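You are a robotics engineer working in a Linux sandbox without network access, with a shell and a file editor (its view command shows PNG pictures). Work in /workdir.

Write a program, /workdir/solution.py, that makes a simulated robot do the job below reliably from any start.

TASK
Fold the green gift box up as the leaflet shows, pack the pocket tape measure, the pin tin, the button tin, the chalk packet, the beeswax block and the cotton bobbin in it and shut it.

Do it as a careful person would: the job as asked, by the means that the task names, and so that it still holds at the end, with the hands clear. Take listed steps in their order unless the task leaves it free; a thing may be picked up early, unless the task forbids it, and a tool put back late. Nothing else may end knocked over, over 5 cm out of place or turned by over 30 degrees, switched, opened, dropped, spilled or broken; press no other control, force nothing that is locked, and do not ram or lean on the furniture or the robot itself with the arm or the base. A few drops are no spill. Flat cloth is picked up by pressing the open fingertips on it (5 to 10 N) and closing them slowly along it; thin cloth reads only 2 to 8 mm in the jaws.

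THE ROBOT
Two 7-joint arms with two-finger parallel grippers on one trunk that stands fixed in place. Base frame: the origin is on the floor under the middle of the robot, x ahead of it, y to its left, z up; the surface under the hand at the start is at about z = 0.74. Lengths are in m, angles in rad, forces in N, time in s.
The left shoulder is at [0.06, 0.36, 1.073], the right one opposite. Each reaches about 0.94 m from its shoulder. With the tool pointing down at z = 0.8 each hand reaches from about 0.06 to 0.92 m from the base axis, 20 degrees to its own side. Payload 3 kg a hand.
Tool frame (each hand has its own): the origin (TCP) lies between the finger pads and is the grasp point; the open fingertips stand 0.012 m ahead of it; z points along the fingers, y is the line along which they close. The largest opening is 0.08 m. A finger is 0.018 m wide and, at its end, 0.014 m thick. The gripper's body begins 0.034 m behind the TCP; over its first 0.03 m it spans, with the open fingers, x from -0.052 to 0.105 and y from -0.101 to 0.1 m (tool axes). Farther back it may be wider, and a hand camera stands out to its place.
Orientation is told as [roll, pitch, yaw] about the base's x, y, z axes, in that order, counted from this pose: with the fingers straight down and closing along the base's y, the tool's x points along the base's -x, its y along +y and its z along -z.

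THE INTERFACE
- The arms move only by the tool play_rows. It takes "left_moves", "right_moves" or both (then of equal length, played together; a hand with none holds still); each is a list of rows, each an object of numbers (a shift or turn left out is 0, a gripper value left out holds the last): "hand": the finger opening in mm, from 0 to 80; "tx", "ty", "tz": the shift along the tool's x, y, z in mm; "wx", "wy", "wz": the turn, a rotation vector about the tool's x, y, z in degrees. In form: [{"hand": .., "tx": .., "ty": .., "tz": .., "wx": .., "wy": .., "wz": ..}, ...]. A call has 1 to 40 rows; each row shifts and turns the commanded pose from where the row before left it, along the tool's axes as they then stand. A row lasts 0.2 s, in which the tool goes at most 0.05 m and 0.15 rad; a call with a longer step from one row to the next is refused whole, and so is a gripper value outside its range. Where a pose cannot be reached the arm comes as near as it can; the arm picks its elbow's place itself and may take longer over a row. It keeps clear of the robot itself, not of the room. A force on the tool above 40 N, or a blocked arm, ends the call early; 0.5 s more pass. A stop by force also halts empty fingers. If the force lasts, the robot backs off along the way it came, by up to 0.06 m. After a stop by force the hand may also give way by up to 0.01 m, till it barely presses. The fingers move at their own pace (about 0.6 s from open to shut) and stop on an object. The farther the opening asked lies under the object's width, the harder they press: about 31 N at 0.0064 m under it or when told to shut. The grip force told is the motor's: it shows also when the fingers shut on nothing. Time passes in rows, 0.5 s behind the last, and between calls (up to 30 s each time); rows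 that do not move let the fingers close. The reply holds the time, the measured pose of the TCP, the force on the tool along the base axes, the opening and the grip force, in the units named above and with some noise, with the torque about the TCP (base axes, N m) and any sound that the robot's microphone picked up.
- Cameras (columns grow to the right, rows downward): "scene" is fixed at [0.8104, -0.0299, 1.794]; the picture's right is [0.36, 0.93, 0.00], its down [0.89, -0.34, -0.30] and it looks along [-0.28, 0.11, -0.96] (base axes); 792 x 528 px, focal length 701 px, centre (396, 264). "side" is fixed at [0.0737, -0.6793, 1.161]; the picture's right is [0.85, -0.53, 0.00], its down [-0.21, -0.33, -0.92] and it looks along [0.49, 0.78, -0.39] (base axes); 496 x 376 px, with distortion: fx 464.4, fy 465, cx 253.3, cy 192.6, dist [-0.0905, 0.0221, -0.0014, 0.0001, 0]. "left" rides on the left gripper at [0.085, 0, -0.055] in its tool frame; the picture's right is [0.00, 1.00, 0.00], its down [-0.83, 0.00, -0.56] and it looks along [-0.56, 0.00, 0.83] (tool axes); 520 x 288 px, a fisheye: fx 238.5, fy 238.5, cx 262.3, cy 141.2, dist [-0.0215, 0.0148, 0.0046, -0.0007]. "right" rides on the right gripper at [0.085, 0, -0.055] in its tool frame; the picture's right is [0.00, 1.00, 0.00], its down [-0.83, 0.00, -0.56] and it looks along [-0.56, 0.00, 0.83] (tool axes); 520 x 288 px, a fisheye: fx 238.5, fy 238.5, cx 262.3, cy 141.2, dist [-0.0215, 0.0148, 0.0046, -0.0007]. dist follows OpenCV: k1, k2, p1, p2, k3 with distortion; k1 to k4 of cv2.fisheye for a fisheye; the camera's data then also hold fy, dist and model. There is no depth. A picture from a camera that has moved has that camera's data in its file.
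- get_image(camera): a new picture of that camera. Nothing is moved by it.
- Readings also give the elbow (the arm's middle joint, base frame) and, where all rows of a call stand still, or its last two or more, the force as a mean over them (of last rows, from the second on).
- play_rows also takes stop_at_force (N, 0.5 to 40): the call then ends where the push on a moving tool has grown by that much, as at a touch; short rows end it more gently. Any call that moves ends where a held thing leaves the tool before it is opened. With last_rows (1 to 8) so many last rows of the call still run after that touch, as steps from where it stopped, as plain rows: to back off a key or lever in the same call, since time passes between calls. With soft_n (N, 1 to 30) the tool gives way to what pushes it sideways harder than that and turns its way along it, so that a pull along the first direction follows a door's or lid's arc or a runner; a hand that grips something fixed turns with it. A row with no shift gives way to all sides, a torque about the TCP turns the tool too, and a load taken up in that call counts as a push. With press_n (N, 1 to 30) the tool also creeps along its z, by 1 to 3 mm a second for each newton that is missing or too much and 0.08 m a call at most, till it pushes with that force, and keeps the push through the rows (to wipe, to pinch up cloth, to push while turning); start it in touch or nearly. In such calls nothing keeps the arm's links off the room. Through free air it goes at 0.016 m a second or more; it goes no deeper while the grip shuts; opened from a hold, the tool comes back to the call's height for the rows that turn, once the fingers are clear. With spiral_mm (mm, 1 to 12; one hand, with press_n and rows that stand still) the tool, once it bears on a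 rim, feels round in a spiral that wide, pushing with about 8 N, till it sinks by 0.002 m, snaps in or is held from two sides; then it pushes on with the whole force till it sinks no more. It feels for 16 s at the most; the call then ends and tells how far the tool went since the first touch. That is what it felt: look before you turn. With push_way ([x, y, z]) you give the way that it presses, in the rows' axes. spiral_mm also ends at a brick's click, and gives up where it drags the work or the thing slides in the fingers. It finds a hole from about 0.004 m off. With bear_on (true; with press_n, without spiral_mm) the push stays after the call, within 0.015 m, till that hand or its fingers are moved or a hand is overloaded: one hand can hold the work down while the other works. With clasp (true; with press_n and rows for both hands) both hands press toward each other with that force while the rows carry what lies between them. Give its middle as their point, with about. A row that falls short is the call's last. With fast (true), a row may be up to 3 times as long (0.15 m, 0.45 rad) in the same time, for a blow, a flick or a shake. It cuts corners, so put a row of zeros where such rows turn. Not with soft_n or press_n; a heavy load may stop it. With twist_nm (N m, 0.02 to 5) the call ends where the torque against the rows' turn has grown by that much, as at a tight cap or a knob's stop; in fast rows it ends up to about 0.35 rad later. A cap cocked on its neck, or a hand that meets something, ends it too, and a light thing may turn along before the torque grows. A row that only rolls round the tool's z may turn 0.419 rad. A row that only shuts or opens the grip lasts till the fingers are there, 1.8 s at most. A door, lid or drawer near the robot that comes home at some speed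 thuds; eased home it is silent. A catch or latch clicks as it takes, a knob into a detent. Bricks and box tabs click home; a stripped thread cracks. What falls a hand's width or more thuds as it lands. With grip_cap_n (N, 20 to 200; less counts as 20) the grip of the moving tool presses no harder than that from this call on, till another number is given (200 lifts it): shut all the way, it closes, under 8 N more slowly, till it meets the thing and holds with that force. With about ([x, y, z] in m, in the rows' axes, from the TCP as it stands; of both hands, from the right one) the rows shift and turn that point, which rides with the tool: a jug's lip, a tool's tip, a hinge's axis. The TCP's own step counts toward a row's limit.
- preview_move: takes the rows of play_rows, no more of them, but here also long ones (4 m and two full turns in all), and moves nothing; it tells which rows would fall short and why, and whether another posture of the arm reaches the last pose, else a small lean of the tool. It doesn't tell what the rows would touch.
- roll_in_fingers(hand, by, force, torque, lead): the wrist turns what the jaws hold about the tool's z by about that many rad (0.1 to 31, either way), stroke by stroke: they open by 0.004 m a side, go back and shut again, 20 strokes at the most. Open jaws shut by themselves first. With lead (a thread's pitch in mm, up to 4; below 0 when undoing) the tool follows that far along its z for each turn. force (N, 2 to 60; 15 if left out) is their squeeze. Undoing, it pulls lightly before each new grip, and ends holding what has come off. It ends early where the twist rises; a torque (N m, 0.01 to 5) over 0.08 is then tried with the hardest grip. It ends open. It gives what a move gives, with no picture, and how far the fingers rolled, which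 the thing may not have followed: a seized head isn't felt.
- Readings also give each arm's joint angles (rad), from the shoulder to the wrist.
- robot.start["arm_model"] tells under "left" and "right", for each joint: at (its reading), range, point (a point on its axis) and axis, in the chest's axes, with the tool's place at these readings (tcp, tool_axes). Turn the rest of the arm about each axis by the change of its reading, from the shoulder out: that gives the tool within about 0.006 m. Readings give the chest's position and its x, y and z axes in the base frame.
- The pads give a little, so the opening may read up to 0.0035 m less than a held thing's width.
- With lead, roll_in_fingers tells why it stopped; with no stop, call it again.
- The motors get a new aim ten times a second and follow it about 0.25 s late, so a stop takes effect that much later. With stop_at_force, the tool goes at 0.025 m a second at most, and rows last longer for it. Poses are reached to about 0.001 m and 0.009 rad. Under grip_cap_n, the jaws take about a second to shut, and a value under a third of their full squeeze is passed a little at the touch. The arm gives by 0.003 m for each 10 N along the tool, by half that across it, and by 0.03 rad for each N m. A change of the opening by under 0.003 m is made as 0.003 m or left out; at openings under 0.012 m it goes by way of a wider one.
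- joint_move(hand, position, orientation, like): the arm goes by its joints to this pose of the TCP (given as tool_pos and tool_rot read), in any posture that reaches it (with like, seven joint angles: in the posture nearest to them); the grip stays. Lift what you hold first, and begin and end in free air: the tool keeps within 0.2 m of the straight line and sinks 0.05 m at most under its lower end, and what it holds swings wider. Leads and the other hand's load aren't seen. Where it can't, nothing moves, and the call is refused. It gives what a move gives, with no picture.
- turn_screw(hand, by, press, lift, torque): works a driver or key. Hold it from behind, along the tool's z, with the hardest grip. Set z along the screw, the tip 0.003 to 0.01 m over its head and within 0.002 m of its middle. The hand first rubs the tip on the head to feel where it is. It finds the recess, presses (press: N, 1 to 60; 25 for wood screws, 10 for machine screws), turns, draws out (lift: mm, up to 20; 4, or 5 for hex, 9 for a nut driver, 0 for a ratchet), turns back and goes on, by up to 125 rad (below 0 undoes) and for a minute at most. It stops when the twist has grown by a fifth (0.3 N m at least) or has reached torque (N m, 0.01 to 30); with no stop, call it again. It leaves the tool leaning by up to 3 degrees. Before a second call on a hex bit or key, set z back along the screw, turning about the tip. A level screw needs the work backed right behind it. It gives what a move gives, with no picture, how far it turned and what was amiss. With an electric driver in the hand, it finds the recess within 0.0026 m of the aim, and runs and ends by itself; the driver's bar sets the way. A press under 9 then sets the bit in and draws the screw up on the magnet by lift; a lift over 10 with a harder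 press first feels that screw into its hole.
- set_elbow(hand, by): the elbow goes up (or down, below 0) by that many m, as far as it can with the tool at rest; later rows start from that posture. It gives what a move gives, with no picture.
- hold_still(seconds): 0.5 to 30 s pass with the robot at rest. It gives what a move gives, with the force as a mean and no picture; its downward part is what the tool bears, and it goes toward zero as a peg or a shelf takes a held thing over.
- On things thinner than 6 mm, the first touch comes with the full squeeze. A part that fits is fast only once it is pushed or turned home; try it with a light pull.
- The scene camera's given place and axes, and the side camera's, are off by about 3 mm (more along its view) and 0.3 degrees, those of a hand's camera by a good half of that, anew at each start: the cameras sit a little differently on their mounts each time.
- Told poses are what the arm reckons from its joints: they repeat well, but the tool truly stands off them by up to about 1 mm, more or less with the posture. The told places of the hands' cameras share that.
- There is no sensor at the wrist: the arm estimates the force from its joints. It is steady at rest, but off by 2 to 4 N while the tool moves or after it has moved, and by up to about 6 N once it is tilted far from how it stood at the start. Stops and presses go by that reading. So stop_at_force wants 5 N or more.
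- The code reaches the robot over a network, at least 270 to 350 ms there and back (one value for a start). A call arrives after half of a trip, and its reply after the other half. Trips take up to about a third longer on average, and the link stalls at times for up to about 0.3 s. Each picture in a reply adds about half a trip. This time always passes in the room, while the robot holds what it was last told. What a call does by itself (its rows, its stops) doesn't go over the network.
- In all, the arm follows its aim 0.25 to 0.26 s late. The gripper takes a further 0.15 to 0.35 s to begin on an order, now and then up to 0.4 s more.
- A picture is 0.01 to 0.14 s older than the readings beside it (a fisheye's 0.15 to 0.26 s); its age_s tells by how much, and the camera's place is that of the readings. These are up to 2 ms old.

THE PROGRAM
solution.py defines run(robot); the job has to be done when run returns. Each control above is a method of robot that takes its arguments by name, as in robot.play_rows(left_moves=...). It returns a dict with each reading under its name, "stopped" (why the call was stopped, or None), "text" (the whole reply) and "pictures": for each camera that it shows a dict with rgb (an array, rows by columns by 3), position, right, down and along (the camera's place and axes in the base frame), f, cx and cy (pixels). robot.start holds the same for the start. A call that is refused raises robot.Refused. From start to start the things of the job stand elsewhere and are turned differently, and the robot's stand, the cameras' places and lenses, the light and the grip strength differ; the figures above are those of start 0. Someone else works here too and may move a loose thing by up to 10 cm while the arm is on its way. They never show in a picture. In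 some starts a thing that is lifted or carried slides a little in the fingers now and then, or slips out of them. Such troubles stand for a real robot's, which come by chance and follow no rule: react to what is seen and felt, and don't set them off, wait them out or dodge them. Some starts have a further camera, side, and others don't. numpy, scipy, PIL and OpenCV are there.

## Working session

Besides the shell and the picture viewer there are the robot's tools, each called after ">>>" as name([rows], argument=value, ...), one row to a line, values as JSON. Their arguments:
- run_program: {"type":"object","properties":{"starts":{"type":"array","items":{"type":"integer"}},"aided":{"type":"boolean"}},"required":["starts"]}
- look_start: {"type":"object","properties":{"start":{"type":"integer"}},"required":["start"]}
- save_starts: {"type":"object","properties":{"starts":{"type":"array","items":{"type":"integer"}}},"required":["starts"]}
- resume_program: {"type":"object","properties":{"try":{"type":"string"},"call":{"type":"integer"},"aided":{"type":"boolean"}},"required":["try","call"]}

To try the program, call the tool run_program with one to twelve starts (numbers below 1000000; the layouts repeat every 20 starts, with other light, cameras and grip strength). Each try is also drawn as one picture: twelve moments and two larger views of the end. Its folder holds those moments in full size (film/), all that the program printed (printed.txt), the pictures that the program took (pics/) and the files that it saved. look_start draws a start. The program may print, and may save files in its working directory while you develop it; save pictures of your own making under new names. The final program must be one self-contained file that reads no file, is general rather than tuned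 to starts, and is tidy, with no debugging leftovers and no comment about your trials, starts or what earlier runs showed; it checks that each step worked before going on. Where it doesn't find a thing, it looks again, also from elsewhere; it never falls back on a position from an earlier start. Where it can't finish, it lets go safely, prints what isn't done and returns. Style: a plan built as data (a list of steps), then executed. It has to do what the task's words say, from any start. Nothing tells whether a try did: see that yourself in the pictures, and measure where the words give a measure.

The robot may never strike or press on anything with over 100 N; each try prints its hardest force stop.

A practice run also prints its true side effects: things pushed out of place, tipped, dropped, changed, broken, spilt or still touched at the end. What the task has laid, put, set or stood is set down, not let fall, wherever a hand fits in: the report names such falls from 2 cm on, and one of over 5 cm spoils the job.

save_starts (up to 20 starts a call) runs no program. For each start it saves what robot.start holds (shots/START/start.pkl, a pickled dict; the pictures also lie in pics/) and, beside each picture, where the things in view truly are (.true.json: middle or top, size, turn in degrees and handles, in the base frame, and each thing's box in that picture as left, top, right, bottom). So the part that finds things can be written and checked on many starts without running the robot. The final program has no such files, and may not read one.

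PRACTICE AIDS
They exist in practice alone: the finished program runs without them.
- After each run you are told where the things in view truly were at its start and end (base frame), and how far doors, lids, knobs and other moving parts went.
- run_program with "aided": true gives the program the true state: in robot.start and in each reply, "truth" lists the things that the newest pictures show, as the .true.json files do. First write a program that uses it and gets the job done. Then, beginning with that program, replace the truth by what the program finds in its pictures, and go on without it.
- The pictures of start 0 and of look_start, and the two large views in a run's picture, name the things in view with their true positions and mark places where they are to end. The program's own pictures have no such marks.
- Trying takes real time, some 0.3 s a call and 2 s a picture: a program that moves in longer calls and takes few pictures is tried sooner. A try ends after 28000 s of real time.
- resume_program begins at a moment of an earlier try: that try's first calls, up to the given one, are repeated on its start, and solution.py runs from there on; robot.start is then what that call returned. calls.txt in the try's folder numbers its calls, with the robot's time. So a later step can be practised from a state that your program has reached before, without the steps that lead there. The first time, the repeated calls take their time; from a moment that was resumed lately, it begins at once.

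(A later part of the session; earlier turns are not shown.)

```bash
cd /workdir && wc -l src/*.py && ls tmp | head -80 && ls -d runs/* | tail -30
```

```text
   51 src/p1_base.py
  125 src/p2_model.py
  216 src/p3_view.py
  105 src/p4_things.py
  171 src/p5_arms.py
  172 src/p6_job.py
  562 src/p7_steps.py
   77 src/p8_plan.py
 1479 total
a.jpg
a.png
around.py
avg.npy
b.jpg
b1.py
b2.py
bench.py
bite.py
cg.py
curves.pkl
e.py
e1.py
e2.py
e3.py
ed.py
f.py
f2.py
fake.py
fam.py
g2.py
ikid.py
k1.py
k2.py
k3.py
k4.py
lay.py
lf.py
lf2.py
lib.py
m0.jpg
m1.jpg
m2.jpg
m3.jpg
maps.py
mont.py
p1.txt
pack.py
pk.py
pl.py
q.py
res.py
room.py
sh2.py
shares.pkl
shares.py
src_084
src_085
src_086
src_087
src_088
src_089
stops.py
sw.py
t1.py
t2.py
t3.py
t4.py
tr.py
v.py
runs/087_start252
runs/087_start253
runs/087_start254
runs/087_start256
runs/087_start257
runs/087_start259
runs/088_start262
runs/088_start263
runs/088_start264
runs/088_start265
runs/088_start266
runs/088_start267
runs/088_start268
runs/088_start270
runs/088_start271
runs/088_start274
runs/088_start275
runs/088_start278
runs/089_start245
runs/089_start246
runs/089_start264
runs/089_start266
runs/089_start267
runs/089_start268
runs/089_start271
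runs/089_start274
runs/089_start281
runs/089_start289
runs/089_start293
runs/089_start296
```

```bash
cd /workdir && cat src/p7_steps.py src/p8_plan.py
```

```text
# ---------------------------------------------------------------- making room

SLIDE_VIEW = (0, 130, 220)


@dataclass
class Room:
    """What some steps ask of the box's place, as points of the box frame."""
    right: list         # over which the right wrist has to reach
    left: tuple         # which has to be well away from the left shoulder, close to which that arm can't fold up
    hands: list         # to which the hands' bodies stand out toward the leaflet
    fingers: list       # where the fingers need room on the table


def best_place(job, room, later):
    """Where on the table the box gives that room, and if it can the later room too; None if it stands well enough."""
    box = job.box
    names, points, _ = box.rim(box.to_base((0, 0, 1000)), step=20)
    outline = box.to_box(box.place(names, points))[:, :2]
    about = [(*job.places[thing.name].middle, thing.radius) for thing in THINGS if thing.name in job.places]
    about = np.array(about + [(*point, 6) for point in job.leaflet[::2]])

    def on_table(place, spots):
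        return np.reshape(spots, (-1, 2)) @ place.axes[:2, :2].T + (place.x, place.y)

    def overlap(place, gap, more=()):
        return max(0, gap - (cdist(on_table(place, [*outline, *more]), about[:, :2]) - about[:, 2]).min())

    def lack(place, room, spare=0):
        rim = job.edge[abs(job.edge[:, 1] - place.y) < 200, 0]
        edge = np.median(rim) if len(rim) > 10 else box.x - 100
        right = np.linalg.norm(on_table(place, room.right) - SHOULDER['right'], axis=1).max()
        left = np.linalg.norm(on_table(place, room.left) - SHOULDER['left'])
        hands = on_table(place, room.hands)
        leaflet = (hands[:, :1] - job.leaflet[:, 0])[abs(hands[:, 1:] - job.leaflet[:, 1]) < 45].max(initial=-100)
        excess = [right - 788, 0.5 * (365 - left), 0.5 * (405 - place.x), edge + 92 - place.x, leaflet + 10,
                  3 * (abs(place.yaw) - 14)]
        return np.maximum(np.add(excess, spare), 0).sum() + overlap(place, 8 + spare, room.fingers)

    def cost(place):
        return (8 * lack(place, room) + lack(place, room, 15) + 0.4 * min(lack(place, later, 15), 40)
                + 0.3 * abs(place.yaw) + 0.02 * np.hypot(place.x - box.x, place.y - box.y))

    def passable(place):
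        return all(overlap(box.toward(place, share), 4) <= overlap(box, 4) for share in np.linspace(0, 1, 9))

    if lack(box, room) < 2:
        return None
    places = [replace(box, x=x, y=y, yaw=yaw)
              for x in range(390, 591, 10) for y in range(45, 301, 15) for yaw in range(-12, 13, 4)]
    best = next(filter(passable, sorted(places, key=cost)), box)
    return best if lack(best, room) + 4 < lack(box, room) else None


def make_room(job, room, later):
    """Slides the box to where the next steps can be done, with two fingertips of the left hand on the far wing."""
    arms = job.arms
    for _ in range(8):
        goal = best_place(job, room, later)
        if not goal:
            return
        job.take_hold(None)
        job.station('right', PARKED['right'])
        job.station('left', SLIDE_VIEW)
        job.look('left')
        arms.lower_elbow('left')
        box = job.box
        start = job.pose((103, 214, CARD + 2), heading(0), opening=76)
        arms.travel('left', start)
        arms.bear('left', 14)
        spot = box.to_box(arms.aim['left'].pos)
        rows = max(np.linalg.norm(goal.to_base(spot) - box.to_base(spot)) / 6, abs(goal.yaw - box.yaw) / 1.5, 4)
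        way = [box.toward(goal, share) for share in sweep(0, 1.04, 1 / rows)]
        with suppress(Trouble):
            arms.play({'left': [Pose(place.to_base(spot), place.axes @ heading(0)) for place in way]})
        job.box = min(way, key=lambda place: np.linalg.norm(place.to_base(spot) - arms.pose('left').pos))
        arms.let_up('left')
        job.station('left', SLIDE_VIEW)
        job.look('left')


# ---------------------------------------------------------------- folding

def free_edge(angle, length):
    """How far out from its crease, and how high, the lower edge of a panel is when it is folded that far."""
    return length * cos(angle) + CARD / 2 * sin(angle), CARD / 2 + length * sin(angle) - CARD / 2 * cos(angle)


def arc(start, end):
    """Fold angles from start to end, closer together where the panel is still low."""
    knots, counts = (0, 16, 62, 180), (0, 11, 26, 46)
    return np.interp(sweep(np.interp(start, knots, counts), np.interp(end, knots, counts), 1), counts, knots)


def feel_table(job, hand, pose):
    """How far above this pose the fingertip meets the table. It must only skim the top as it pushes, or it would jam."""
    job.arms.move(hand, [pose.shifted(5 * EZ)])
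    job.arms.move(hand, [pose.shifted(-3.5 * EZ)] * 2, 2)
    height = job.arms.pose(hand).pos[2] - pose.pos[2]
    return height if height > -1.4 else 0.4


def push_panel(job, hand, name, top, bite, length, along, lean=18):
    """Folds a panel that lies or leans outward up to the angle top with the back of one finger, and lets it spring back.

    A flat panel is got off the table by friction: the fingertip pushes against its cut edge as it rises.
    """
    panel, arms, start = PANELS[name], job.arms, job.angle(name)
    out = np.array([*panel.out, 0])
    hinge = np.array([*panel.hinge, 0]) + along * abs(np.cross(EZ, out))
    yaw = 0 if out[1] else FACING[hand]
    axis = EY if out[1] else np.sign(yaw) * EX
    spot = (0, -FINGER * np.sign(heading(yaw)[:, 1] @ out), TIP)
    flat = start < 12

    def tip(x, z, tilt=lean):
        return job.pose(hinge + x * out + z * EZ, turn(axis, tilt) @ heading(yaw), spot, 0)

    def at(angle, away=0):
        if angle > 90:
            x, z = free_edge(angle, length - 8)
            return tip(x, z + 9 * sin(lean))
        x, z = free_edge(angle, length)
        if not flat:
            return tip(x + away, z - 7)
        return tip(x + away - np.interp(angle, (0, 12, 35, 60), (bite, bite + 1.5, bite + 1.5, 2)),
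                   z + np.interp(angle, (40, 80), (0.7, -6)), np.interp(angle, (1, 9), (0, lean)))

    arms.travel(hand, tip(length + 8, 75), 90)
    if flat:
        hinge = hinge + feel_table(job, hand, tip(length + 6, 0, 0)) * EZ
        arms.move(hand, [tip(length + 6, 0.4, 0), tip(length - bite, 0.4, 0)], 1.5)
    else:
        arms.move(hand, [tip(length + 6, 8), at(start, 8)], 20)
    arms.move(hand, [at(angle) for angle in arc(0 if flat else start, top)])
    arms.wait(5 if top > 90 else 2)
    rest = 0.6 * top - 20
    back = [at(angle, flat * 9 * (top - angle) / (top - rest)) for angle in sweep(top, rest, 12)]
    arms.move(hand, back + [at(rest, 14), at(rest, 14).shifted(60 * EZ)])


def push_ear(job, hand, name, top, bite):
    """Swings an ear of an upright side inward to the angle top, and lets it spring back."""
    side = job.angle(PANELS[name].parent)
    sx, sy = PANELS[PANELS[name].parent].out[0], PANELS[name].out[1]
    up, inward, onward = np.array([sx * cos(side), 0, sin(side)]), np.array([-sx * sin(side), 0, cos(side)]), sy * EY
    start = job.angle(name)

    def at(angle, away=0):
        behind = onward * sin(angle) - inward * cos(angle)
        point = ((sx * FLOOR_X, sy * EAR_Y, CARD / 2) + up * np.interp(angle, (30, 90), (22, 14)) + behind * (CARD / 2 + away)
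                 + (onward * cos(angle) + inward * sin(angle)) * np.interp(angle, (50, 110), (50, 42)))
        rot = heading(0, 0, sx * np.interp(angle, (40, 130), (max(100 - side, 10), -4)))
        touching = np.tanh(-4 * behind @ rot)
        return job.pose(point, rot, (9 * touching[0], FINGER * touching[1], TIP), 0)

    job.arms.travel(hand, at(max(start - 10, 0), 20), 100)
    job.arms.move(hand, [at(angle) for angle in sweep(max(start - 10, 0), top, 8)])
    job.arms.wait(4)
    job.arms.move(hand, [at(angle) for angle in sweep(top, 85, 15)] + [at(70, 14), at(70, 14).shifted(60 * EZ)])


def fold(job, hand, station, name, push, top, least, **how):
    """Pushes a panel over to top, and further if need be, till it stays at the angle least or more."""
    limit, bite, angle = top + 12, 6.5, 0
    for attempt in range(5):
        if attempt or job.looked != (hand, station):
            job.station(hand, station)
            job.look(hand, name, most=0.6 * top + 10)
            job.looked = hand, station
        before, angle = angle, job.angle(name)
        if angle >= least:
            return
        if attempt and angle < min(60, before + 6):
            angle = 0
            job.expect({name: angle})
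        if attempt and angle < 12:
            bite += 1.5
        elif attempt:
            top = min(limit, top + (least + 3 - angle) / 0.6)
        if attempt < 4:
            job.looked = None
            push(job, hand, name, top, bite, **how)
    raise Trouble(f'the {name} does not stay folded')


def at_front(job, y, z, opening=0, lean=0):
    """The pose that brings the outer edge of the fingertip nearer to the lid to this place."""
    return job.pose((0, y, z), heading(0, 0, lean), (0, FINGER + opening / 2, TIP), opening)


def raise_front(job, bite):
    """Lifts the front wall, with its inner half still straight, till it is nearly upright. Returns whether it came."""
    arms, edge, start, level = job.arms, -FLOOR_Y - FRONT, job.angle('front wall'), 0

    def at(angle):
        x, z = free_edge(angle, FRONT)
        return at_front(job, np.interp(angle, (0, 10, 40, 60), (bite, bite + 2, bite + 2, 2)) - FLOOR_Y - x,
                        z + np.interp(angle, (35, 80), (level + 0.7, -9)), lean=np.interp(angle, (0.5, 4.5, 55, 80), (0, 18, 18, 0)))

    arms.travel('right', at_front(job, edge - 9, 60), 130)
    if start < 15:
        start, level = 0, feel_table(job, 'right', at_front(job, edge - 6, 0))
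        arms.move('right', [at_front(job, edge + y, level + 0.4) for y in (-6, bite)], 1.5)
    else:
        arms.move('right', [at_front(job, edge - 6, 5)])
    arms.move('right', [at(angle) for angle in (*sweep(0, 6, 0.7), *sweep(8, 80, 2.5)) if angle >= start - 5])
    arms.wait(0.5)
    view = job.view('right')
    return view.marks(view.is_card, job.box.to_base(level_grid(-70, 0, -175, -145, CARD, 5))).mean() < 0.3


def roll_front(job):
    """Rolls the inner wall over the ears and squeezes it against the front wall. Returns whether the jaws felt it.

    The finger closes in on the wall's top as it goes round, which keeps the wall from leaning in. Near level it eases
    off a few times, so that the ears, which the inner wall drags inward, spring back against the front wall.
    A wall that has been rolled before and has sprung back stands curled, and is met lower down.
    The box is left free to follow the jaws, which rock as they squeeze so that the tabs ride over the floor.
    """
    arms, curled = job.arms, job.angle('wall top') > 15

    def through(opening, step, *places):
        with suppress(Slipped):
            arms.move('right', [at_front(job, y, z, opening) for y, z in places], step)

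    job.expect({'front wall': 51, 'wall top': 50, 'inner wall': 25})
    if curled:
        arms.travel('right', at_front(job, -135, 72, 56), 130)
        through(56, 6, (-85, 72), (-72, 62))
        for y, down, up in ((-64, 52, 58), (-60, 47, 54)):
            through(56, 4, (y, down), (y, down), (y, up))
        through(56, 3, (-54, 42))
    else:
        through(56, 6, (-98, 99), (-72, 100), (-56, 93), (-45.5, 80), (-44.5, 70))
        for down, up in ((57, 65), (52, 61), (47, 57)):
            through(42, 4, (-43, down), (-43, down), (-44.5, up))
    through(42, 3, *[(-42, 45), (-44, 37)] * (not curled), (-48, 30), (-47, 22), (-44, 12), (-42, 6))
    arms.move('left', [arms.pose('left').shifted(2.5 * EZ)], 4)
    with suppress(Trouble):
        through(28, 2, (-43, 6))
    for start in (-72, -78, -79):
        rocking = zip(np.linspace(start, -80, 6), (-6, 6, -6, 6, -4, 0))
        with suppress(Trouble):
            arms.move('right', [job.pose((0, y, 6), heading(0, roll), opening=0) for y, roll in rocking], 1)
        arms.wait(1)
        if arms.opening('right') < 12:
            break
    squeezed = 4 < arms.opening('right') < 12
    arms.jaws('right', 40)
    arms.rise('right', 70, 20)
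    return squeezed


def fold_front(job, station):
    """Folds the front wall over the ears and presses its two tabs into the floor's slots."""
    arms = job.arms
    for bite in (4.5, 6, 7.5, 7.5):
        if arms.clicks >= 2:
            break
        arms.bear('left', job.holding.force)
        job.station('right', station)
        if job.angle('wall top') > 15:
            job.look('right')
        else:
            job.look('right', 'front wall', most=56)
            if not raise_front(job, bite):
                continue
        if not roll_front(job):
            continue
        for x in (0, 50, -50):
            if arms.clicks < 2:
                arms.travel('right', job.pose((x, -77, 60), heading(0), opening=0), 80)
                arms.move('right', [job.pose((x, -77, 46), heading(0))], 2)
                arms.rise('right', 30)
    if arms.clicks < 2:
        raise Trouble('the tabs do not click into the floor')
    job.expect({name: 90 for name in ('far side', 'near side', 'far front ear', 'near front ear', 'front wall')})
    job.expect({'wall top': 82, 'inner wall': 98})
    job.looked = None


def lid_point(wall, lid, along, outside=CARD / 2):
    """Y and Z of the point that far along the lid from its crease, and that far outside of its middle plane."""
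    return np.array([FLOOR_Y + WALL * cos(wall) + along * cos(wall + lid) + outside * sin(wall + lid),
                     CARD / 2 + WALL * sin(wall) + along * sin(wall + lid) - outside * cos(wall + lid)])


def raise_back(job, station):
    """Bends the flap up, then lifts the lid by the flap's crease and pushes the back wall upright."""
    arms, hand = job.arms, 'left'

    def tip(y, z, lean=0, up_finger=0):
        return job.pose((0, y, z), heading(-90, -lean), (-9, 0, TIP - up_finger), 0)

    def at(angle, up_finger=1.5):
        radius = np.interp(angle, (0, 6, 32), (200.8, 199.5, 199)) - bite
        return tip(FLOOR_Y + radius * cos(angle), 2 + radius * sin(angle), np.interp(angle, (2, 15, 32), (0, 28, 55)), up_finger)

    def on_lid(*states):
        return [tip(*lid_point(wall, lid, along), lean) for wall, lid, along, lean in states]

    for bite in (0, 1.5, 3, None):
        job.station(hand, station)
        job.look(hand, 'back wall', 'flap')
        if job.angle('back wall') > 25:
            return
        if bite is None:
            raise Trouble('the back wall does not rise')
        arms.travel(hand, tip(340, 90))
        arms.move(hand, [tip(335, 8)])
        arms.move(hand, [tip(*(FLAP_Y, 0) + np.array(free_edge(angle, FLAP)), 11, np.interp(angle, (25, 60), (12, 6)))
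                         for angle in sweep(25, 92, 5)], 10)
        arms.move(hand, [tip(286, 30, 11), tip(286, 14, 11), tip(287, 5, 11), tip(287, 0.8)], 3)
        arms.move(hand, [tip(283 - bite, 0.8)], 1)
< truncated lines 318-341 >
...ddle, height):
        return Pose(np.array([*middle, TABLE + height]), heading(self.yaw) @ turn(EY, -self.lean), self.width + self.spare)


def room_at(job, points, without):
    """How far each point is from the box, the leaflet and the things on the table other than one."""
    heights, local = points[:, 2] - TABLE, job.box.to_box(points)
    gaps = [np.max([abs(local[:, 0]) - FLOOR_X - 2, abs(local[:, 1] - 110) - 194, heights - WALL - 2], 0)]
    if len(job.leaflet):
        gaps.append(cdist(points[:, :2], job.leaflet).min(1) + 0.5 * heights)
    for other in THINGS:
        if other is not without and other.name in job.places:
            gaps.append(np.maximum(cdist(points[:, :2], [job.places[other.name].middle])[:, 0] - other.radius, heights - other.size[2]))
    return np.min(gaps, 0)


def choose_grip(job, thing, place):
    """The grip that is within reach and keeps best clear; if it can be, an upright one across the thing's width."""
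    x, y = place.middle - SHOULDER['right']
    usual = np.degrees(np.arctan2(y, x)) + 10
    if thing.round:
        ways = [(usual + turned, thing.size[1]) for turned in range(-90, 91, 15)]
    else:
        ways = [(usual + wrap(place.yaw + turned - usual, 180), width) for turned, width in ((0, thing.size[1]), (90, thing.size[0]))]

    def merit(grip):
        pose, sides = grip.pose(place.middle, thing.size[2] + 1), np.array([1, -1])
        fingers = block((-9, 0, 9), np.outer(sides, (pose.opening / 2, pose.opening / 2 + FINGER)).ravel(), (TIP,))
        knuckles = block((-11, 11), sides * (pose.opening / 2 + 26), (-30,))
        body = np.vstack([block((-25, 25), range(-100, 101, 25), (-35,)), block((-52, 75, 105), (-20, 20), (-44,))])
        fingers, body = (room_at(job, part @ pose.rot.T + pose.pos, thing).min() for part in (np.vstack([fingers, knuckles]), body))
        beyond = np.linalg.norm((pose.pos - 219 * pose.rot[:, 2])[:2] - SHOULDER['right']) - REACH
        return (min(fingers, 10) + min(body, 10) + 4 * min(fingers, body, 0) - 3 * max(beyond, 0) + 0.1 * grip.spare
                - 0.1 * grip.lean - 16 * (not packs(grip, thing)) - 0.01 * abs(grip.yaw - job.box.yaw - thing.grip))

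    return max((Grip(yaw, lean, width, spare) for yaw, width in ways for lean in (0, 10, 18, 25) for spare in (10, 16, 24)), key=merit)


def packs(grip, thing):
    return grip.lean == 0 and grip.width == thing.size[1]


def set_down(job, pose, opening):
    """Lowers what the right hand holds to this pose or till it touches, and lets it go."""
    job.arms.move('right', [pose.shifted(24 * EZ)], 20)
    job.arms.move('right', [pose], 5, stop_at_force=8)
    job.arms.jaws('right', opening, 3)


def shift_aside(job, thing, place, grip):
    """Sets the held thing down on a free spot nearby, where a better grip can be had."""
    spots = level_grid(np.median(job.edge[:, 0]) + 70 if len(job.edge) else 500, 720, -380, 100, TABLE, 15).reshape(-1, 3)
    beyond = np.linalg.norm(spots[:, :2] - SHOULDER['right'], axis=1) - REACH + 60
    merits = np.minimum(room_at(job, spots, thing), 75) - np.maximum(beyond, 0) - 0.1 * np.linalg.norm(spots[:, :2] - place.middle, axis=1)
    middle = spots[merits.argmax(), :2]
    down = replace(grip.pose(middle, thing.size[2] + 1), opening=None)
    job.arms.move('right', [job.arms.aim['right'].at_height(60), down.at_height(60)], 20)
    set_down(job, down, grip.width + 16)
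    job.arms.rise('right', 80, 20)
    job.places[thing.name] = replace(place, middle=middle)


def pick(job, thing):
    """Takes the thing off the table with a grip that packs it. Returns the width of the grip."""
    arms, hand = job.arms, 'right'
    for _ in range(7):
        if thing.name not in job.places:
            locate_things(job, [thing])
        place = job.places.pop(thing.name)
        grip = choose_grip(job, thing, place)
        reach = place.middle + 45 * np.array([cos(grip.yaw), sin(grip.yaw)]) - SHOULDER[hand]
        view = look_from(job, hand, *SHOULDER[hand] + reach * min(1, REACH / np.linalg.norm(reach)), 125, grip.yaw)
        seen = find_thing(view, thing, place.middle, 160)
        if not seen:
            continue
        turned = 0 if thing.round else wrap(seen.yaw - place.yaw, 180)
        if np.linalg.norm(seen.middle - place.middle) > 12 or abs(turned) > 12:
            job.places[thing.name] = seen
            continue
        grip.yaw += turned
        grasp = grip.pose(seen.middle, thing.size[2] + 1)
        arms.move(hand, [replace(grasp.at_height(85), opening=grasp.opening), grasp.shifted(42 * EZ), grasp.shifted(40 * EZ)], 25)
        if not arms.move(hand, [grasp], 5, stop_at_force=9):
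            arms.jaws(hand, 0, 7, grip_cap_n=20)
            width = arms.opening(hand)
            if -5 < width - grip.width < 4:
                if packs(grip, thing):
                    return width
                shift_aside(job, thing, seen, grip)
                continue
            arms.jaws(hand, grasp.opening, 3)
        arms.rise(hand, 80, 20)
    raise Trouble(f'the {thing.name} cannot be picked up')


def put(job, thing, width):
    """Carries the held thing into the box, sets it down and pushes it the last stretch."""
    arms, hand = job.arms, 'right'
    rot, (x, y), height = heading(thing.grip), thing.goal, thing.size[2] + 1 + CARD

    def at(x, z, opening=None):
        return job.pose((x, y, z), rot, (0, 0, 0), opening)

    origin, above = arms.aim[hand], at(x - thing.nudge, 84)
    try:
        arms.move(hand, [origin.at_height(84)], 20)
        arms.move(hand, [above, above], 25)
        if arms.opening(hand) < width - 8:
            raise Slipped(f'the {thing.name} slipped out of the fingers')
        set_down(job, at(x - thing.nudge, height), width + 8)
    except Trouble:
        if abs(arms.opening(hand) - width) < 4:
            arms.travel(hand, origin.at_height(84), 84)
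            set_down(job, origin, width + 12)
        raise
    on_floor = arms.pose(hand).pos[2] < TABLE + height + 6
    arms.rise(hand, 20, 10)
    if thing.nudge and on_floor:
        way = np.sign(thing.nudge)
        end = x - way * (thing.size[1] / 2 + FINGER)
        start = end - thing.nudge - 5 * way
        arms.move(hand, [at(start, height + 19, 0)] + [at(start, height + 19)] * 2, 8)
        arms.move(hand, [at(start, 23), at(end, 23), at(end - 4 * way, 23)], 6)
    arms.rise(hand, 90)


def packed(job, thing):
    """Whether the thing shows inside the box."""
    job.station('right', TOP_VIEW)
    view = job.look('right')
    job.looked = 'right', TOP_VIEW
    mask = view.coloured(*thing.colour) if thing.colour else (view.hsv[..., 1] < 0.25) & (view.hsv[..., 2] > 0.45)
    mask = cv2.morphologyEx(np.uint8(mask), cv2.MORPH_OPEN, np.ones((5, 5)))
    inside = job.box.to_base(level_grid(-86, 86, -72, 76, CARD + thing.size[2], 2))
    return 4 * view.marks(mask, inside).sum() > 0.35 * (thing.size[0] - 2 * thing.rim) * (thing.size[1] - 2 * thing.rim)


def pack(job, thing):
    if job.looked == ('right', TOP_VIEW) or not packed(job, thing):
        put(job, thing, pick(job, thing))
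        if not packed(job, thing):
            raise Trouble(f'the {thing.name} does not show in the box')


# ---------------------------------------------------------------- shutting

def measure_slide(job):
    """Finds the box anew while its lid is held half shut. Returns how far it has slid toward its front."""
    view, before = job.view('right'), job.box
    held = before.folded({'back wall': 89, 'lid': 66})
    starts = [replace(held, x=x, y=y) for x, y, _ in held.to_base([(0, -slid, 0) for slid in (0, 9, 18, 27)])]
    box, share = max((fit_box([view], start, ['back wall', 'lid']) for start in starts), key=lambda fit: fit[1])
    if share < 0.4:
        raise Trouble('the box does not look as it should')
    job.box = before.toward(box, 1)
    return box.to_box(before.to_base((0, FLOOR_Y, 0)))[1] - FLOOR_Y


def covered(job):
    """Whether the lid hides what is in the box."""
    job.station('left', PARKED['left'])
    job.station('right', (0, -130, 200))
    view, top = job.view('right'), job.box.to_base(level_grid(-70, 71, -60, 61, WALL + CARD, 5))
    return view.marks(view.is_card, top).sum() > 3 * view.marks(1 - view.is_card, top).sum()


def shut(job):
    """The left hand brings the lid down while the right one tucks the flap in behind the front wall."""
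    arms, span = job.arms, 80

    def on_lid(wall, lid, along, lean, opening=0, pad=False):
        return job.pose((0, *lid_point(wall, lid, along)), heading(0, -lean), (0, -opening / 2 - FINGER * (not pad), TIP), opening)

    def astride(lid):
        """One finger on the lid, the other behind the back wall, which keeps the box from sliding back."""
        slope, drop = 90 - lid, span / 4 - 7
        roll = slope + np.degrees(np.arcsin((CARD / 2 - 2.6 * sin(slope) + drop * cos(slope)) / span))
        return job.pose((0, FLOOR_Y + 2.6, WALL + CARD / 2 - drop), heading(0, -roll), (0, span / 2, TIP), span)

    def on_flap(lid, flap, along, away=0):
        way = 90 + lid + flap
        y, z = (lid_point(90, lid, FLAP_Y - LID_Y, 0) + along * np.array([cos(way), sin(way)])
                + (CARD / 2 + away) * np.array([sin(way), -cos(way)]))
        return from_front(y, z)

    def from_front(y, z):
        return job.pose((0, y, z), heading(90, 35), (-9, 0, TIP), 0)

    arms.travel('left', job.pose((0, 335, 200), heading(0, -20), opening=0), 200)
    arms.move('left', [job.pose((0, 290, 120), heading(0, -45), (0, -FINGER, TIP)), on_lid(30, 6, 128, 52)])
    arms.move('left', [on_lid(50, 8, 128, 50), on_lid(70, 10, 128, 40), on_lid(90, 14, 128, 30), on_lid(91, 25, 128, 30)], 8)
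    arms.move('left', [on_lid(91, 25, 128 - 0.525 * opening, 30, opening) for opening in range(0, 81, 4)])
    arms.move('left', [on_lid(91, lid, 86, 30, 80) for lid in (29, 34)], 4)
    arms.wait(1)
    job.holding = None
    arms.move('right', [arms.pose('right').shifted(job.box.axes @ way) for way in ((0, -3, 8), (0, -150, 20))], 15)
    arms.move('right', [job.pose((0, -190, 150), heading(90), (0, 0, 0), 0)])
    arms.move('left', [on_lid(90, lid, 86, 30, 80) for lid in range(36, 61, 4)] + [astride(69)], 4)
    job.expect({'back wall': 45, 'lid': 38})
    for _ in range(3):
        slid = measure_slide(job)
        if slid < 2:
            break
        span = max(54, span - slid / cos(30))
        arms.move('left', [astride(69)], 2)
    arms.move('right', [from_front(-150, 130), on_flap(69, 52, 32, 13)], 25)
    arms.move('right', [on_flap(69, flap, along) for flap, along in ((52, 32), (65, 31), (80, 29.5), (95, 28), (108, 26))], 3)
    for lid, along in ((72, 25), (75, 22), (78, 18.5)):
        arms.play({'right': arms.aim['right'].line_to(on_flap(lid, 108, along), 0, 5),
                   'left': arms.aim['left'].line_to(astride(lid), 0, 5)})
    arms.move('right', [from_front(-90, 72)], 5)
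    arms.move('right', [from_front(-200, 130)])
    arms.move('left', [astride(lid) for lid in (81, 85, 90, 92)], 3, stop_at_force=14 * 80 / span)
    pressing = arms.pose('left')
    level = (pressing.pos + pressing.rot @ (0, -span / 2, TIP))[2] < TABLE + WALL + CARD + 3
    arms.wait(6 if level else 0.5)
    arms.move('left', [arms.aim['left'].shifted(job.box.axes @ (0, 10, 20))], 5)
    arms.rise('left', 160)
    if not (level and covered(job)):
        raise Trouble('the lid does not stay shut')




# ---------------------------------------------------------------- the plan

ON_FLOOR = Hold('left', (0, 58, 0), 28, 22)
ON_LID = Hold('left', (0, 152, 0), 26, 18)
ON_LID_END = Hold('left', (14, 278, 0), 28, 22, low_elbow=True)
ON_LID_ROOT = Hold('right', (0, 152, 0), 27, 18)
ON_FRONT_WALL = Hold('right', (0, -78.5, 50), 18, 30)
OVER_FRONT_WALL = Hold('right', (0, -89, 46.7), 16, 24)     # the fingertips hang over the outer edge and bar the box's way

FRONT_VIEW, TRAY_VIEW, BACK_VIEW, LID_VIEW = (0, -90, 190), (0, 90, 190), (0, 170, 190), (0, 330, 190)

ROOM_FOR_TRAY = Room([(162, -55), (0, -210)], (30, 130), [(238, -65), (238, 0)], [(x, y) for x in (-10, 10) for y in (-205, -222)])
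ROOM_FOR_LID = Room([(-56, 205), (0, 93)], (14, 278), [(226, 255), (200, 130)], [(x, -100) for x in range(-100, 101, 50)])


@dataclass
class Step:
    what: str
    hold: Hold
    action: callable
    arguments: tuple = ()
    options: dict = field(default_factory=dict)


def folding(what, hold, station, name, push, top, least, **how):
    return Step(what, hold, fold, (OTHER[hold.hand], station, name, push, top, least), how)


PLAN = [
    Step('find the blank and the things', None, survey),
    Step('slide the blank within reach', None, make_room, (ROOM_FOR_TRAY, ROOM_FOR_LID)),
    *[folding(f'start the {side} side', ON_FLOOR, (0, -170, 180), f'{side} side', push_panel, 62, 14, length=WALL, along=-55)
      for side in ('far', 'near')],
    *[folding(f'stand the {side} side up', ON_LID, FRONT_VIEW, f'{side} side', push_panel, 147, 78, length=WALL, along=0)
      for side in ('near', 'far')],
    *[folding(f'turn the {side} front ear in', ON_LID, FRONT_VIEW, f'{side} front ear', push_ear, 140, 72)
      for side in ('far', 'near')],
    Step('fold the front wall over the ears', ON_LID, fold_front, (FRONT_VIEW,)),
    Step('slide the lid within reach', None, make_room, (ROOM_FOR_LID, ROOM_FOR_LID)),
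    folding('turn the far back ear in', ON_FRONT_WALL, BACK_VIEW, 'far back ear', push_ear, 140, 72),
    folding('turn the near back ear in', ON_LID_END, TRAY_VIEW, 'near back ear', push_ear, 140, 72),
    folding('crease the near wing', ON_LID_END, TRAY_VIEW, 'near wing', push_panel, 161, 88, length=WING, along=202, lean=0),
    folding('crease the far wing', ON_LID_ROOT, LID_VIEW, 'far wing', push_panel, 161, 88, length=WING, along=250),
    folding('start the flap', ON_LID_ROOT, LID_VIEW, 'flap', push_panel, 55, 14, length=FLAP, along=0),
    Step('raise the back wall', OVER_FRONT_WALL, raise_back, ((0, 330, 260),)),
    *[Step(f'pack the {thing.name}', None, pack, (thing,)) for thing in THINGS],
    Step('shut the lid', OVER_FRONT_WALL, shut),
]


def carry_out(job, step, tries=4):
    for attempt in range(1, tries + 1):
        try:
            elbow_out = job.arms.left_elbow_out()
            if job.box and (elbow_out < 110 or elbow_out > 290 and step.hold != job.holding):
                job.take_hold(None)
                job.arms.rest('left')
            job.take_hold(step.hold)
            return step.action(job, *step.arguments, **step.options)
        except (Trouble, job.robot.Refused) as trouble:
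            print(f'{step.what}: {trouble}')
            job.clear()
            if attempt == tries:
                raise


def run(robot):
    job = Job(robot)
    for number, step in enumerate(PLAN):
        try:
            carry_out(job, step)
        except (Trouble, robot.Refused):
            print('Not done:', '; '.join(left.what for left in PLAN[number:]))
            return
    print('The box is folded, packed and shut.')
```

```bash
cd /workdir && sed -n 315,345p src/p7_steps.py; cat src/p6_job.py src/p5_arms.py
```

```text
                         for angle in sweep(25, 92, 5)], 10)
        arms.move(hand, [tip(286, 30, 11), tip(286, 14, 11), tip(287, 5, 11), tip(287, 0.8)], 3)
        arms.move(hand, [tip(283 - bite, 0.8)], 1)
        arms.wait(3)
        arms.move(hand, [at(angle) for angle in (*sweep(0.7, 5, 0.7), *sweep(6, 32, 2))])
        arms.move(hand, [at(32, 28)], 4)
        arms.move(hand, on_lid((45, 13, 126, 50), (61, 12, 127, 40), (78, 12, 128, 30), (91, 16, 130, 25)), 8)
        arms.wait(5)
        arms.move(hand, on_lid((75, 12, 132, 30), (60, 10, 134, 40), (40, 5, 135, 50)), 12)
        arms.move(hand, [tip(280, 100, 50), tip(350, 200, 20)])
        job.expect({'lid': 5, 'flap': 52})


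# ---------------------------------------------------------------- packing

TOP_VIEW = (0, -20, 170)
REACH = 790         # of the right wrist from its shoulder, seen from above


@dataclass
class Grip:
    yaw: float
    lean: float         # of the wrist toward the camera's side, which adds reach
    width: float        # of the thing between the fingers
    spare: float        # of the opening over that width

    def pose(self, middle, height):
        return Pose(np.array([*middle, TABLE + height]), heading(self.yaw) @ turn(EY, -self.lean), self.width + self.spare)


def room_at(job, points, without):


# ---------------------------------------------------------------- what is known, and how it is kept up to date

@dataclass(frozen=True)
class Hold:
    """One hand's open fingertips bear on the card, so that the other hand can work."""
    hand: str
    spot: tuple
    force: float
    lean: float
    low_elbow: bool = False


FACING = {'left': -90, 'right': 90}         # headings at which each hand's camera looks toward the other hand
PARKED = {'left': (0, 420, 200), 'right': (0, -200, 200)}


class Job:
    def __init__(self, robot):
        self.robot, self.arms = robot, Arms(robot)
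        self.mounts = {hand: np.zeros(6) for hand in OTHER}
        self.box = self.holding = self.looked = None
        self.places = {}            # of the things that are still on the table
        self.edge = self.leaflet = np.zeros((0, 2))

    def pose(self, point, rot, spot=(0, 0, TIP), opening=None):
        """The pose, with axes given in the box frame, that brings a spot of the tool to a point of the box frame."""
        rot = self.box.axes @ rot
        return Pose(self.box.to_base(point) - rot @ spot, rot, opening)

    def station(self, hand, point):
        with suppress(FellShort):
            self.arms.travel(hand, self.pose(point, heading(FACING[hand]), (0, 0, 0), 0), point[2])

    def view(self, camera):
        view = View(self.robot.get_image(camera=camera)['pictures'][camera], self.mounts.get(camera, np.zeros(6)))
        for hand in OTHER:
            front, rear = self.arms.parts(hand)
            for part in front + rear * (hand != camera):
                view.hide(part)
        return view

    def look(self, hand, *changed, most=110):
        """Measures the box anew through the hand's camera. changed names creases that may stand at any angle up to most."""
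        def fit(box):
            for name in changed:
                box = box.folded({name: measure_crease(view, box, name, most)})
            return fit_box([view], box, [name for name in box.fold if name not in FIXED])

        if self.holding and self.arms.force(self.holding.hand)[2] < self.holding.force / 3:
            raise Trouble('the fingers no longer bear on the box')
        view = self.view(hand)
        box, share = fit(self.box)
        if share < 0.85:
            moved, moved_share = fit(search_box(view, self.box, 120, 24)[0])
            if moved_share > max(share + 0.15, 0.6):
                box, share = moved, moved_share
        if share < 0.45:
            raise Trouble('the box does not look as it should')
        self.box = box
        return view

    def angle(self, name):
        return self.box.fold.get(name, 0)

    def expect(self, angles):
        self.box = self.box.folded(angles)

    def take_hold(self, hold):
        """Changes over to this hold, or to none."""
        if hold == self.holding:
            return
        self.let_go()
        self.looked = None
        if hold:
            x, y, z = hold.spot
            self.station(OTHER[hold.hand], PARKED[OTHER[hold.hand]])
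            self.station(hold.hand, (x, min(y, 90) if hold.hand == 'right' else y, 200))
            self.look(hold.hand)
            if hold.low_elbow:
                self.arms.lower_elbow(hold.hand)
            rot = heading(FACING[hold.hand], hold.lean * np.sign(FACING[hold.hand]))
            pose = self.pose((x, y, z + CARD + 2), rot, (9, 0, TIP))
            self.arms.move(hold.hand, [replace(pose.at_height(130), opening=80), pose.shifted(12 * EZ), pose])
            self.holding = hold
            self.arms.bear(hold.hand, hold.force)
            if not -10 < self.arms.pose(hold.hand).pos[2] - pose.pos[2] < 3:
                raise Trouble('the card is not where the fingers should bear on it')

    def let_go(self):
        if self.holding:
            hand, self.holding = self.holding.hand, None
            self.arms.let_up(hand)
            self.arms.rise(hand, 90)

    def clear(self):
        """Takes both hands straight up, apart and to rest."""
        self.holding = self.looked = None
        for hand in OTHER:
            if 2 < self.arms.opening(hand) < 60:
                with suppress(Trouble):
                    self.arms.jaws(hand, self.arms.opening(hand) + 18, 4)
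        for hand in sorted(OTHER, key=lambda hand: -self.arms.pose(hand).pos[2]):
            self.arms.let_up(hand)
            pose = self.arms.aim[hand]
            above = pose.at_height(max(200, pose.pos[2] - TABLE))
            with suppress(Trouble):
                self.arms.move(hand, [above, above.shifted(-100 * np.sign(FACING[hand]) * EY)])
        for hand in OTHER:
            with suppress(Trouble):
                self.arms.rest(hand)


FIXED = ('wall top', 'inner wall')


def look_from(job, hand, x, y, height, yaw):
    with suppress(FellShort):
        job.arms.travel(hand, Pose(np.array([x, y, TABLE + height]), heading(yaw), 80), height)
    return job.view(hand)


def locate_blank(job):
    for place in (None, (430, 400), (430, 200), (600, 300)):
        view = look_from(job, 'left', *place, 300, -90) if place else job.view('left')
        box = find_blank(view)
        if box:
            box, share = fit_box([view], box)
            if share > 0.6:
                return box
    raise Trouble('the blank is not to be seen')


def locate_things(job, things, views=()):
    """Notes where the things lie, looking from more and more places till all have been seen."""
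    views, places = list(views), [(540, -130, 90), (500, -350, 90), (380, -200, 0), (580, -150, 0), (580, 50, 0), (480, -550, 90)]
    while True:
        for thing in things:
            found = [sighting for sighting in (find_thing(view, thing) for view in views) if sighting]
            job.places[thing.name] = min(found, key=lambda sighting: sighting.misfit, default=None)
        missing = [thing.name for thing in things if not job.places[thing.name] or job.places[thing.name].misfit > 0.3]
        if not missing or not places:
            break
        x, y, yaw = places.pop(0)
        views.append(look_from(job, 'right', x, y, 260, yaw))
    for name in missing:
        if not job.places[name]:
            del job.places[name]
            raise Trouble(f'the {name} is not to be seen')


def survey(job):
    """Finds everything, and learns from several views of the blank how each hand's camera truly sits."""
    job.box = locate_blank(job)
    views = {}
    for hand, spots in (('left', ((0, 60, -90), (-60, 40, 0), (-30, 220, -45))),
                        ('right', ((-40, -130, 45), (-60, -30, 0), (0, -150, 90)))):
        views[hand] = []
        for x, y, yaw in spots:
            x, y, _ = job.box.to_base((x, y, 0))
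            views[hand].append(look_from(job, hand, max(x, 400), y, 230, yaw))
        mount = np.zeros(6)
        box, share = fit_box(views[hand], job.box, mounts=mount)
        if share < 0.6:
            raise Trouble('the blank does not look as it should')
        job.box, job.mounts[hand] = box, mount
        if hand == 'left':
            job.arms.travel(hand, Pose(np.array([430, box.y + 380, TABLE + 230]), heading(-90)))
    job.edge = find_table_edge([views['left'][0], views['right'][0]], job.box)
    job.leaflet = find_leaflet(views['left'], job.box)
    locate_things(job, THINGS)


# ---------------------------------------------------------------- the arms

OTHER = {'left': 'right', 'right': 'left'}
SHOULDER = {'left': np.array([60.0, 360.0]), 'right': np.array([60.0, -360.0])}
DOWN = np.diag([-1.0, 1.0, -1.0])
TIP, FINGER = 12.0, 14.0        # how far the fingertips stand ahead of the TCP, and their thickness
REST = {'left': ((450, 520, 1020), -90, (0.89, -0.87, -1.17, 2.49, -0.84, 1.24, -1.31)),      # place, heading and
        'right': ((450, -250, 1020), 90, (1.01, -0.48, -0.72, 2.59, -0.38, 0.97, -1.0))}      # joint angles, elbow out
GIVE = 0.33, 0.55               # mm by which an arm yields to each newton, at the least and at the most


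def heading(yaw, about_x=0, about_y=0):
    """The tool's axes: fingers down, turned by yaw, then leant about the x and y axes."""
    return turn(EX, about_x) @ turn(EY, about_y) @ turn(EZ, yaw) @ DOWN


def block(xs, ys, zs):
    return np.array([(x, y, z) for x in xs for y in ys for z in zs], float)


@dataclass
class Pose:
    pos: np.ndarray
    rot: np.ndarray
    opening: float = None       # None leaves the jaws as they are

    def shifted(self, by):
        return Pose(self.pos + by, self.rot)

    def at_height(self, height):
        return self.shifted((TABLE + height - self.pos[2]) * EZ)

    def line_to(self, end, step, count=None):
        """The poses of the rows that lead to end; the jaws get their order in the first."""
        shift, spin = end.pos - self.pos, Rotation.from_matrix(self.rot.T @ end.rot).as_rotvec(degrees=True)
        count = count or int(np.ceil(max(np.linalg.norm(shift) / step, np.linalg.norm(spin) / min(7.5, 3 * step), 0.5)))
        return [Pose(self.pos + shift * k / count, self.rot @ turn(spin, k / count), end.opening if k == 1 else None)
                for k in range(1, count + 1)]


class Arms:
    def __init__(self, robot):
        self.robot, self.reading = robot, robot.start
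        self.aim = {hand: self.pose(hand) for hand in OTHER}
        self.ordered = {}           # the opening that each gripper was last told
        self.clicks = 0

    def pose(self, hand):
        rot = Rotation.from_euler('xyz', self.reading[f'{hand}_tool_rot']).as_matrix() @ DOWN
        return Pose(1000 * np.array(self.reading[f'{hand}_tool_pos']), rot)

    def opening(self, hand):
        return 1000 * self.reading[f'{hand}_grip_width']

    def force(self, hand):
        return np.array(self.reading[f'{hand}_force'])

    def left_elbow_out(self):
        """How far the left elbow stands out to the left of the line from its shoulder to its hand."""
        ahead, elbow = self.pose('left').pos[:2] - SHOULDER['left'], 1000 * np.array(self.reading['left_elbow'][:2])
        return np.linalg.det([ahead, elbow - SHOULDER['left']]) / np.linalg.norm(ahead)

    def settle(self, *hands):
        """Takes the hands' measured poses as those from which the next rows start."""
        for hand in hands:
            self.aim[hand] = self.pose(hand)

    def note(self, reading):
        self.reading = reading
        self.clicks += sum(line.count('click') for line in reading['text'].split('\n') if 'heard' in line)

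    def play(self, paths, **options):
        """Plays one pose a row for each hand. Returns whether a touch that was asked for ended it."""
        for first in range(0, max(map(len, paths.values())), 40):
            moves = {f'{hand}_moves': [self.row(hand, pose) for pose in poses[first:first + 40]]
                     for hand, poses in paths.items()}
            self.note(self.robot.play_rows(**moves, **options))
            if self.reading['stopped']:
                self.settle(*OTHER)
                self.ordered.clear()
                if 'left the tool' in self.reading['stopped']:
                    raise Slipped(self.reading['stopped'])
                if 'stop_at_force' in options:
                    return True
                raise Trouble(self.reading['stopped'])
            for hand in paths:
                pose, aim, load = self.pose(hand), self.aim[hand], np.linalg.norm(self.force(hand))
                missed = np.linalg.norm(pose.pos - aim.pos) - GIVE[1] * load
                if missed > 5 or np.degrees(Rotation.from_matrix(aim.rot.T @ pose.rot).magnitude()) > 1.5 + 0.2 * load:
                    self.settle(hand)
                if missed > 12:
                    raise FellShort(f'the {hand} hand falls short of its pose')
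        return False

    def row(self, hand, pose):
        last, self.aim[hand] = self.aim[hand], pose
        spin = Rotation.from_matrix(last.rot.T @ pose.rot).as_rotvec(degrees=True)
        row = dict(zip(('tx', 'ty', 'tz', 'wx', 'wy', 'wz'), map(float, (*(pose.pos - last.pos) @ last.rot, *spin))))
        if pose.opening not in (None, self.ordered.get(hand)):
            row['hand'] = self.ordered[hand] = float(pose.opening)
        return row

    def move(self, hand, poses, step=40, **options):
        """Goes through the poses in straight lines, at most step mm a row."""
        rows = []
        for start, end in zip([self.aim[hand], *poses], poses):
            rows += start.line_to(end, step)
        return self.play({hand: rows}, **options)

    def travel(self, hand, pose, height=150):
        """Goes up, across at that height over the table or higher, and down to the pose."""
        start = self.aim[hand]
        way = [end.at_height(max(height, end.pos[2] - TABLE)) for end in (start, pose)]
        self.move(hand, [way[0], replace(way[1], opening=pose.opening), pose, pose])
        self.aim[hand] = Pose(self.pose(hand).pos, self.aim[hand].rot)

    def rest(self, hand):
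        """Draws the arm back, and swings its elbow out so that the forearm keeps off the other arm."""
        place, yaw, joints = REST[hand]
        with suppress(FellShort):
            self.travel(hand, Pose(np.array(place), heading(yaw)), 250)
        if abs(np.subtract(self.reading[f'{hand}_joint angles'], joints)).max() > 0.25:
            with suppress(self.robot.Refused):
                self.note(self.robot.joint_move(hand=hand, position=[length / 1000 for length in place],
                                                orientation=[0, 0, float(np.radians(yaw))], like=list(joints)))
                self.settle(hand)

    def lower_elbow(self, hand):
        """With the elbow low the wrist stays bent, and its links point away from the other arm."""
        with suppress(self.robot.Refused):
            self.note(self.robot.set_elbow(hand=hand, by=1.15 - self.reading[f'{hand}_elbow'][2]))
        self.settle(hand)

    def rise(self, hand, by, step=40):
        self.move(hand, [self.aim[hand].shifted(by * EZ)], step)

    def jaws(self, hand, opening, rows=2, **options):
        self.play({hand: [replace(self.aim[hand], opening=opening)] * rows}, **options)

    def wait(self, seconds):
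        self.note(self.robot.hold_still(seconds=seconds))

    def bear(self, hand, force):
        """Lowers or lifts the hand's aim till the fingers bear on what is under them with that force."""
        for _ in range(6):
            missing = force - self.force(hand)[2]
            if abs(missing) < 2:
                break
            self.rise(hand, -missing * GIVE[0], 3)

    def let_up(self, hand):
        """Eases off what the hand bears on. A stop on the way has taken the push off, too."""
        clear = self.pose(hand).pos[2] + 12
        for _ in range(3):
            with suppress(Trouble):
                return self.rise(hand, clear - self.aim[hand].pos[2], 5)

    def parts(self, hand):
        """The corners of convex bodies that cover the hand and its forearm."""
        pose, half = self.pose(hand), self.opening(hand) / 2
        bodies = [block((-25, 25), (y, y + 26), (-32, -100)) for y in range(-104, 104, 26)]
        for s in (1, -1):
            bodies.append(np.vstack([block((-10, 10), (s * (half - 2), s * (half + 16)), (13, -10)),
                                     block((-13, 13), (s * (half - 2), s * (half + 32)), (-34,))]))
        rear = [block((-55, 108), (-25, 25), (-42, -100)), block((-60, 60), (-60, 60), (-100, -330))]
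        bodies, rear = ([part @ pose.rot.T + pose.pos for part in parts] for parts in (bodies, rear))
        cube = block(*[(-70, 70)] * 3)
        forearm = np.vstack([cube + pose.pos - 260 * pose.rot[:, 2], cube + 1000 * np.array(self.reading[f'{hand}_elbow'])])
        return bodies, rear + [forearm]
```

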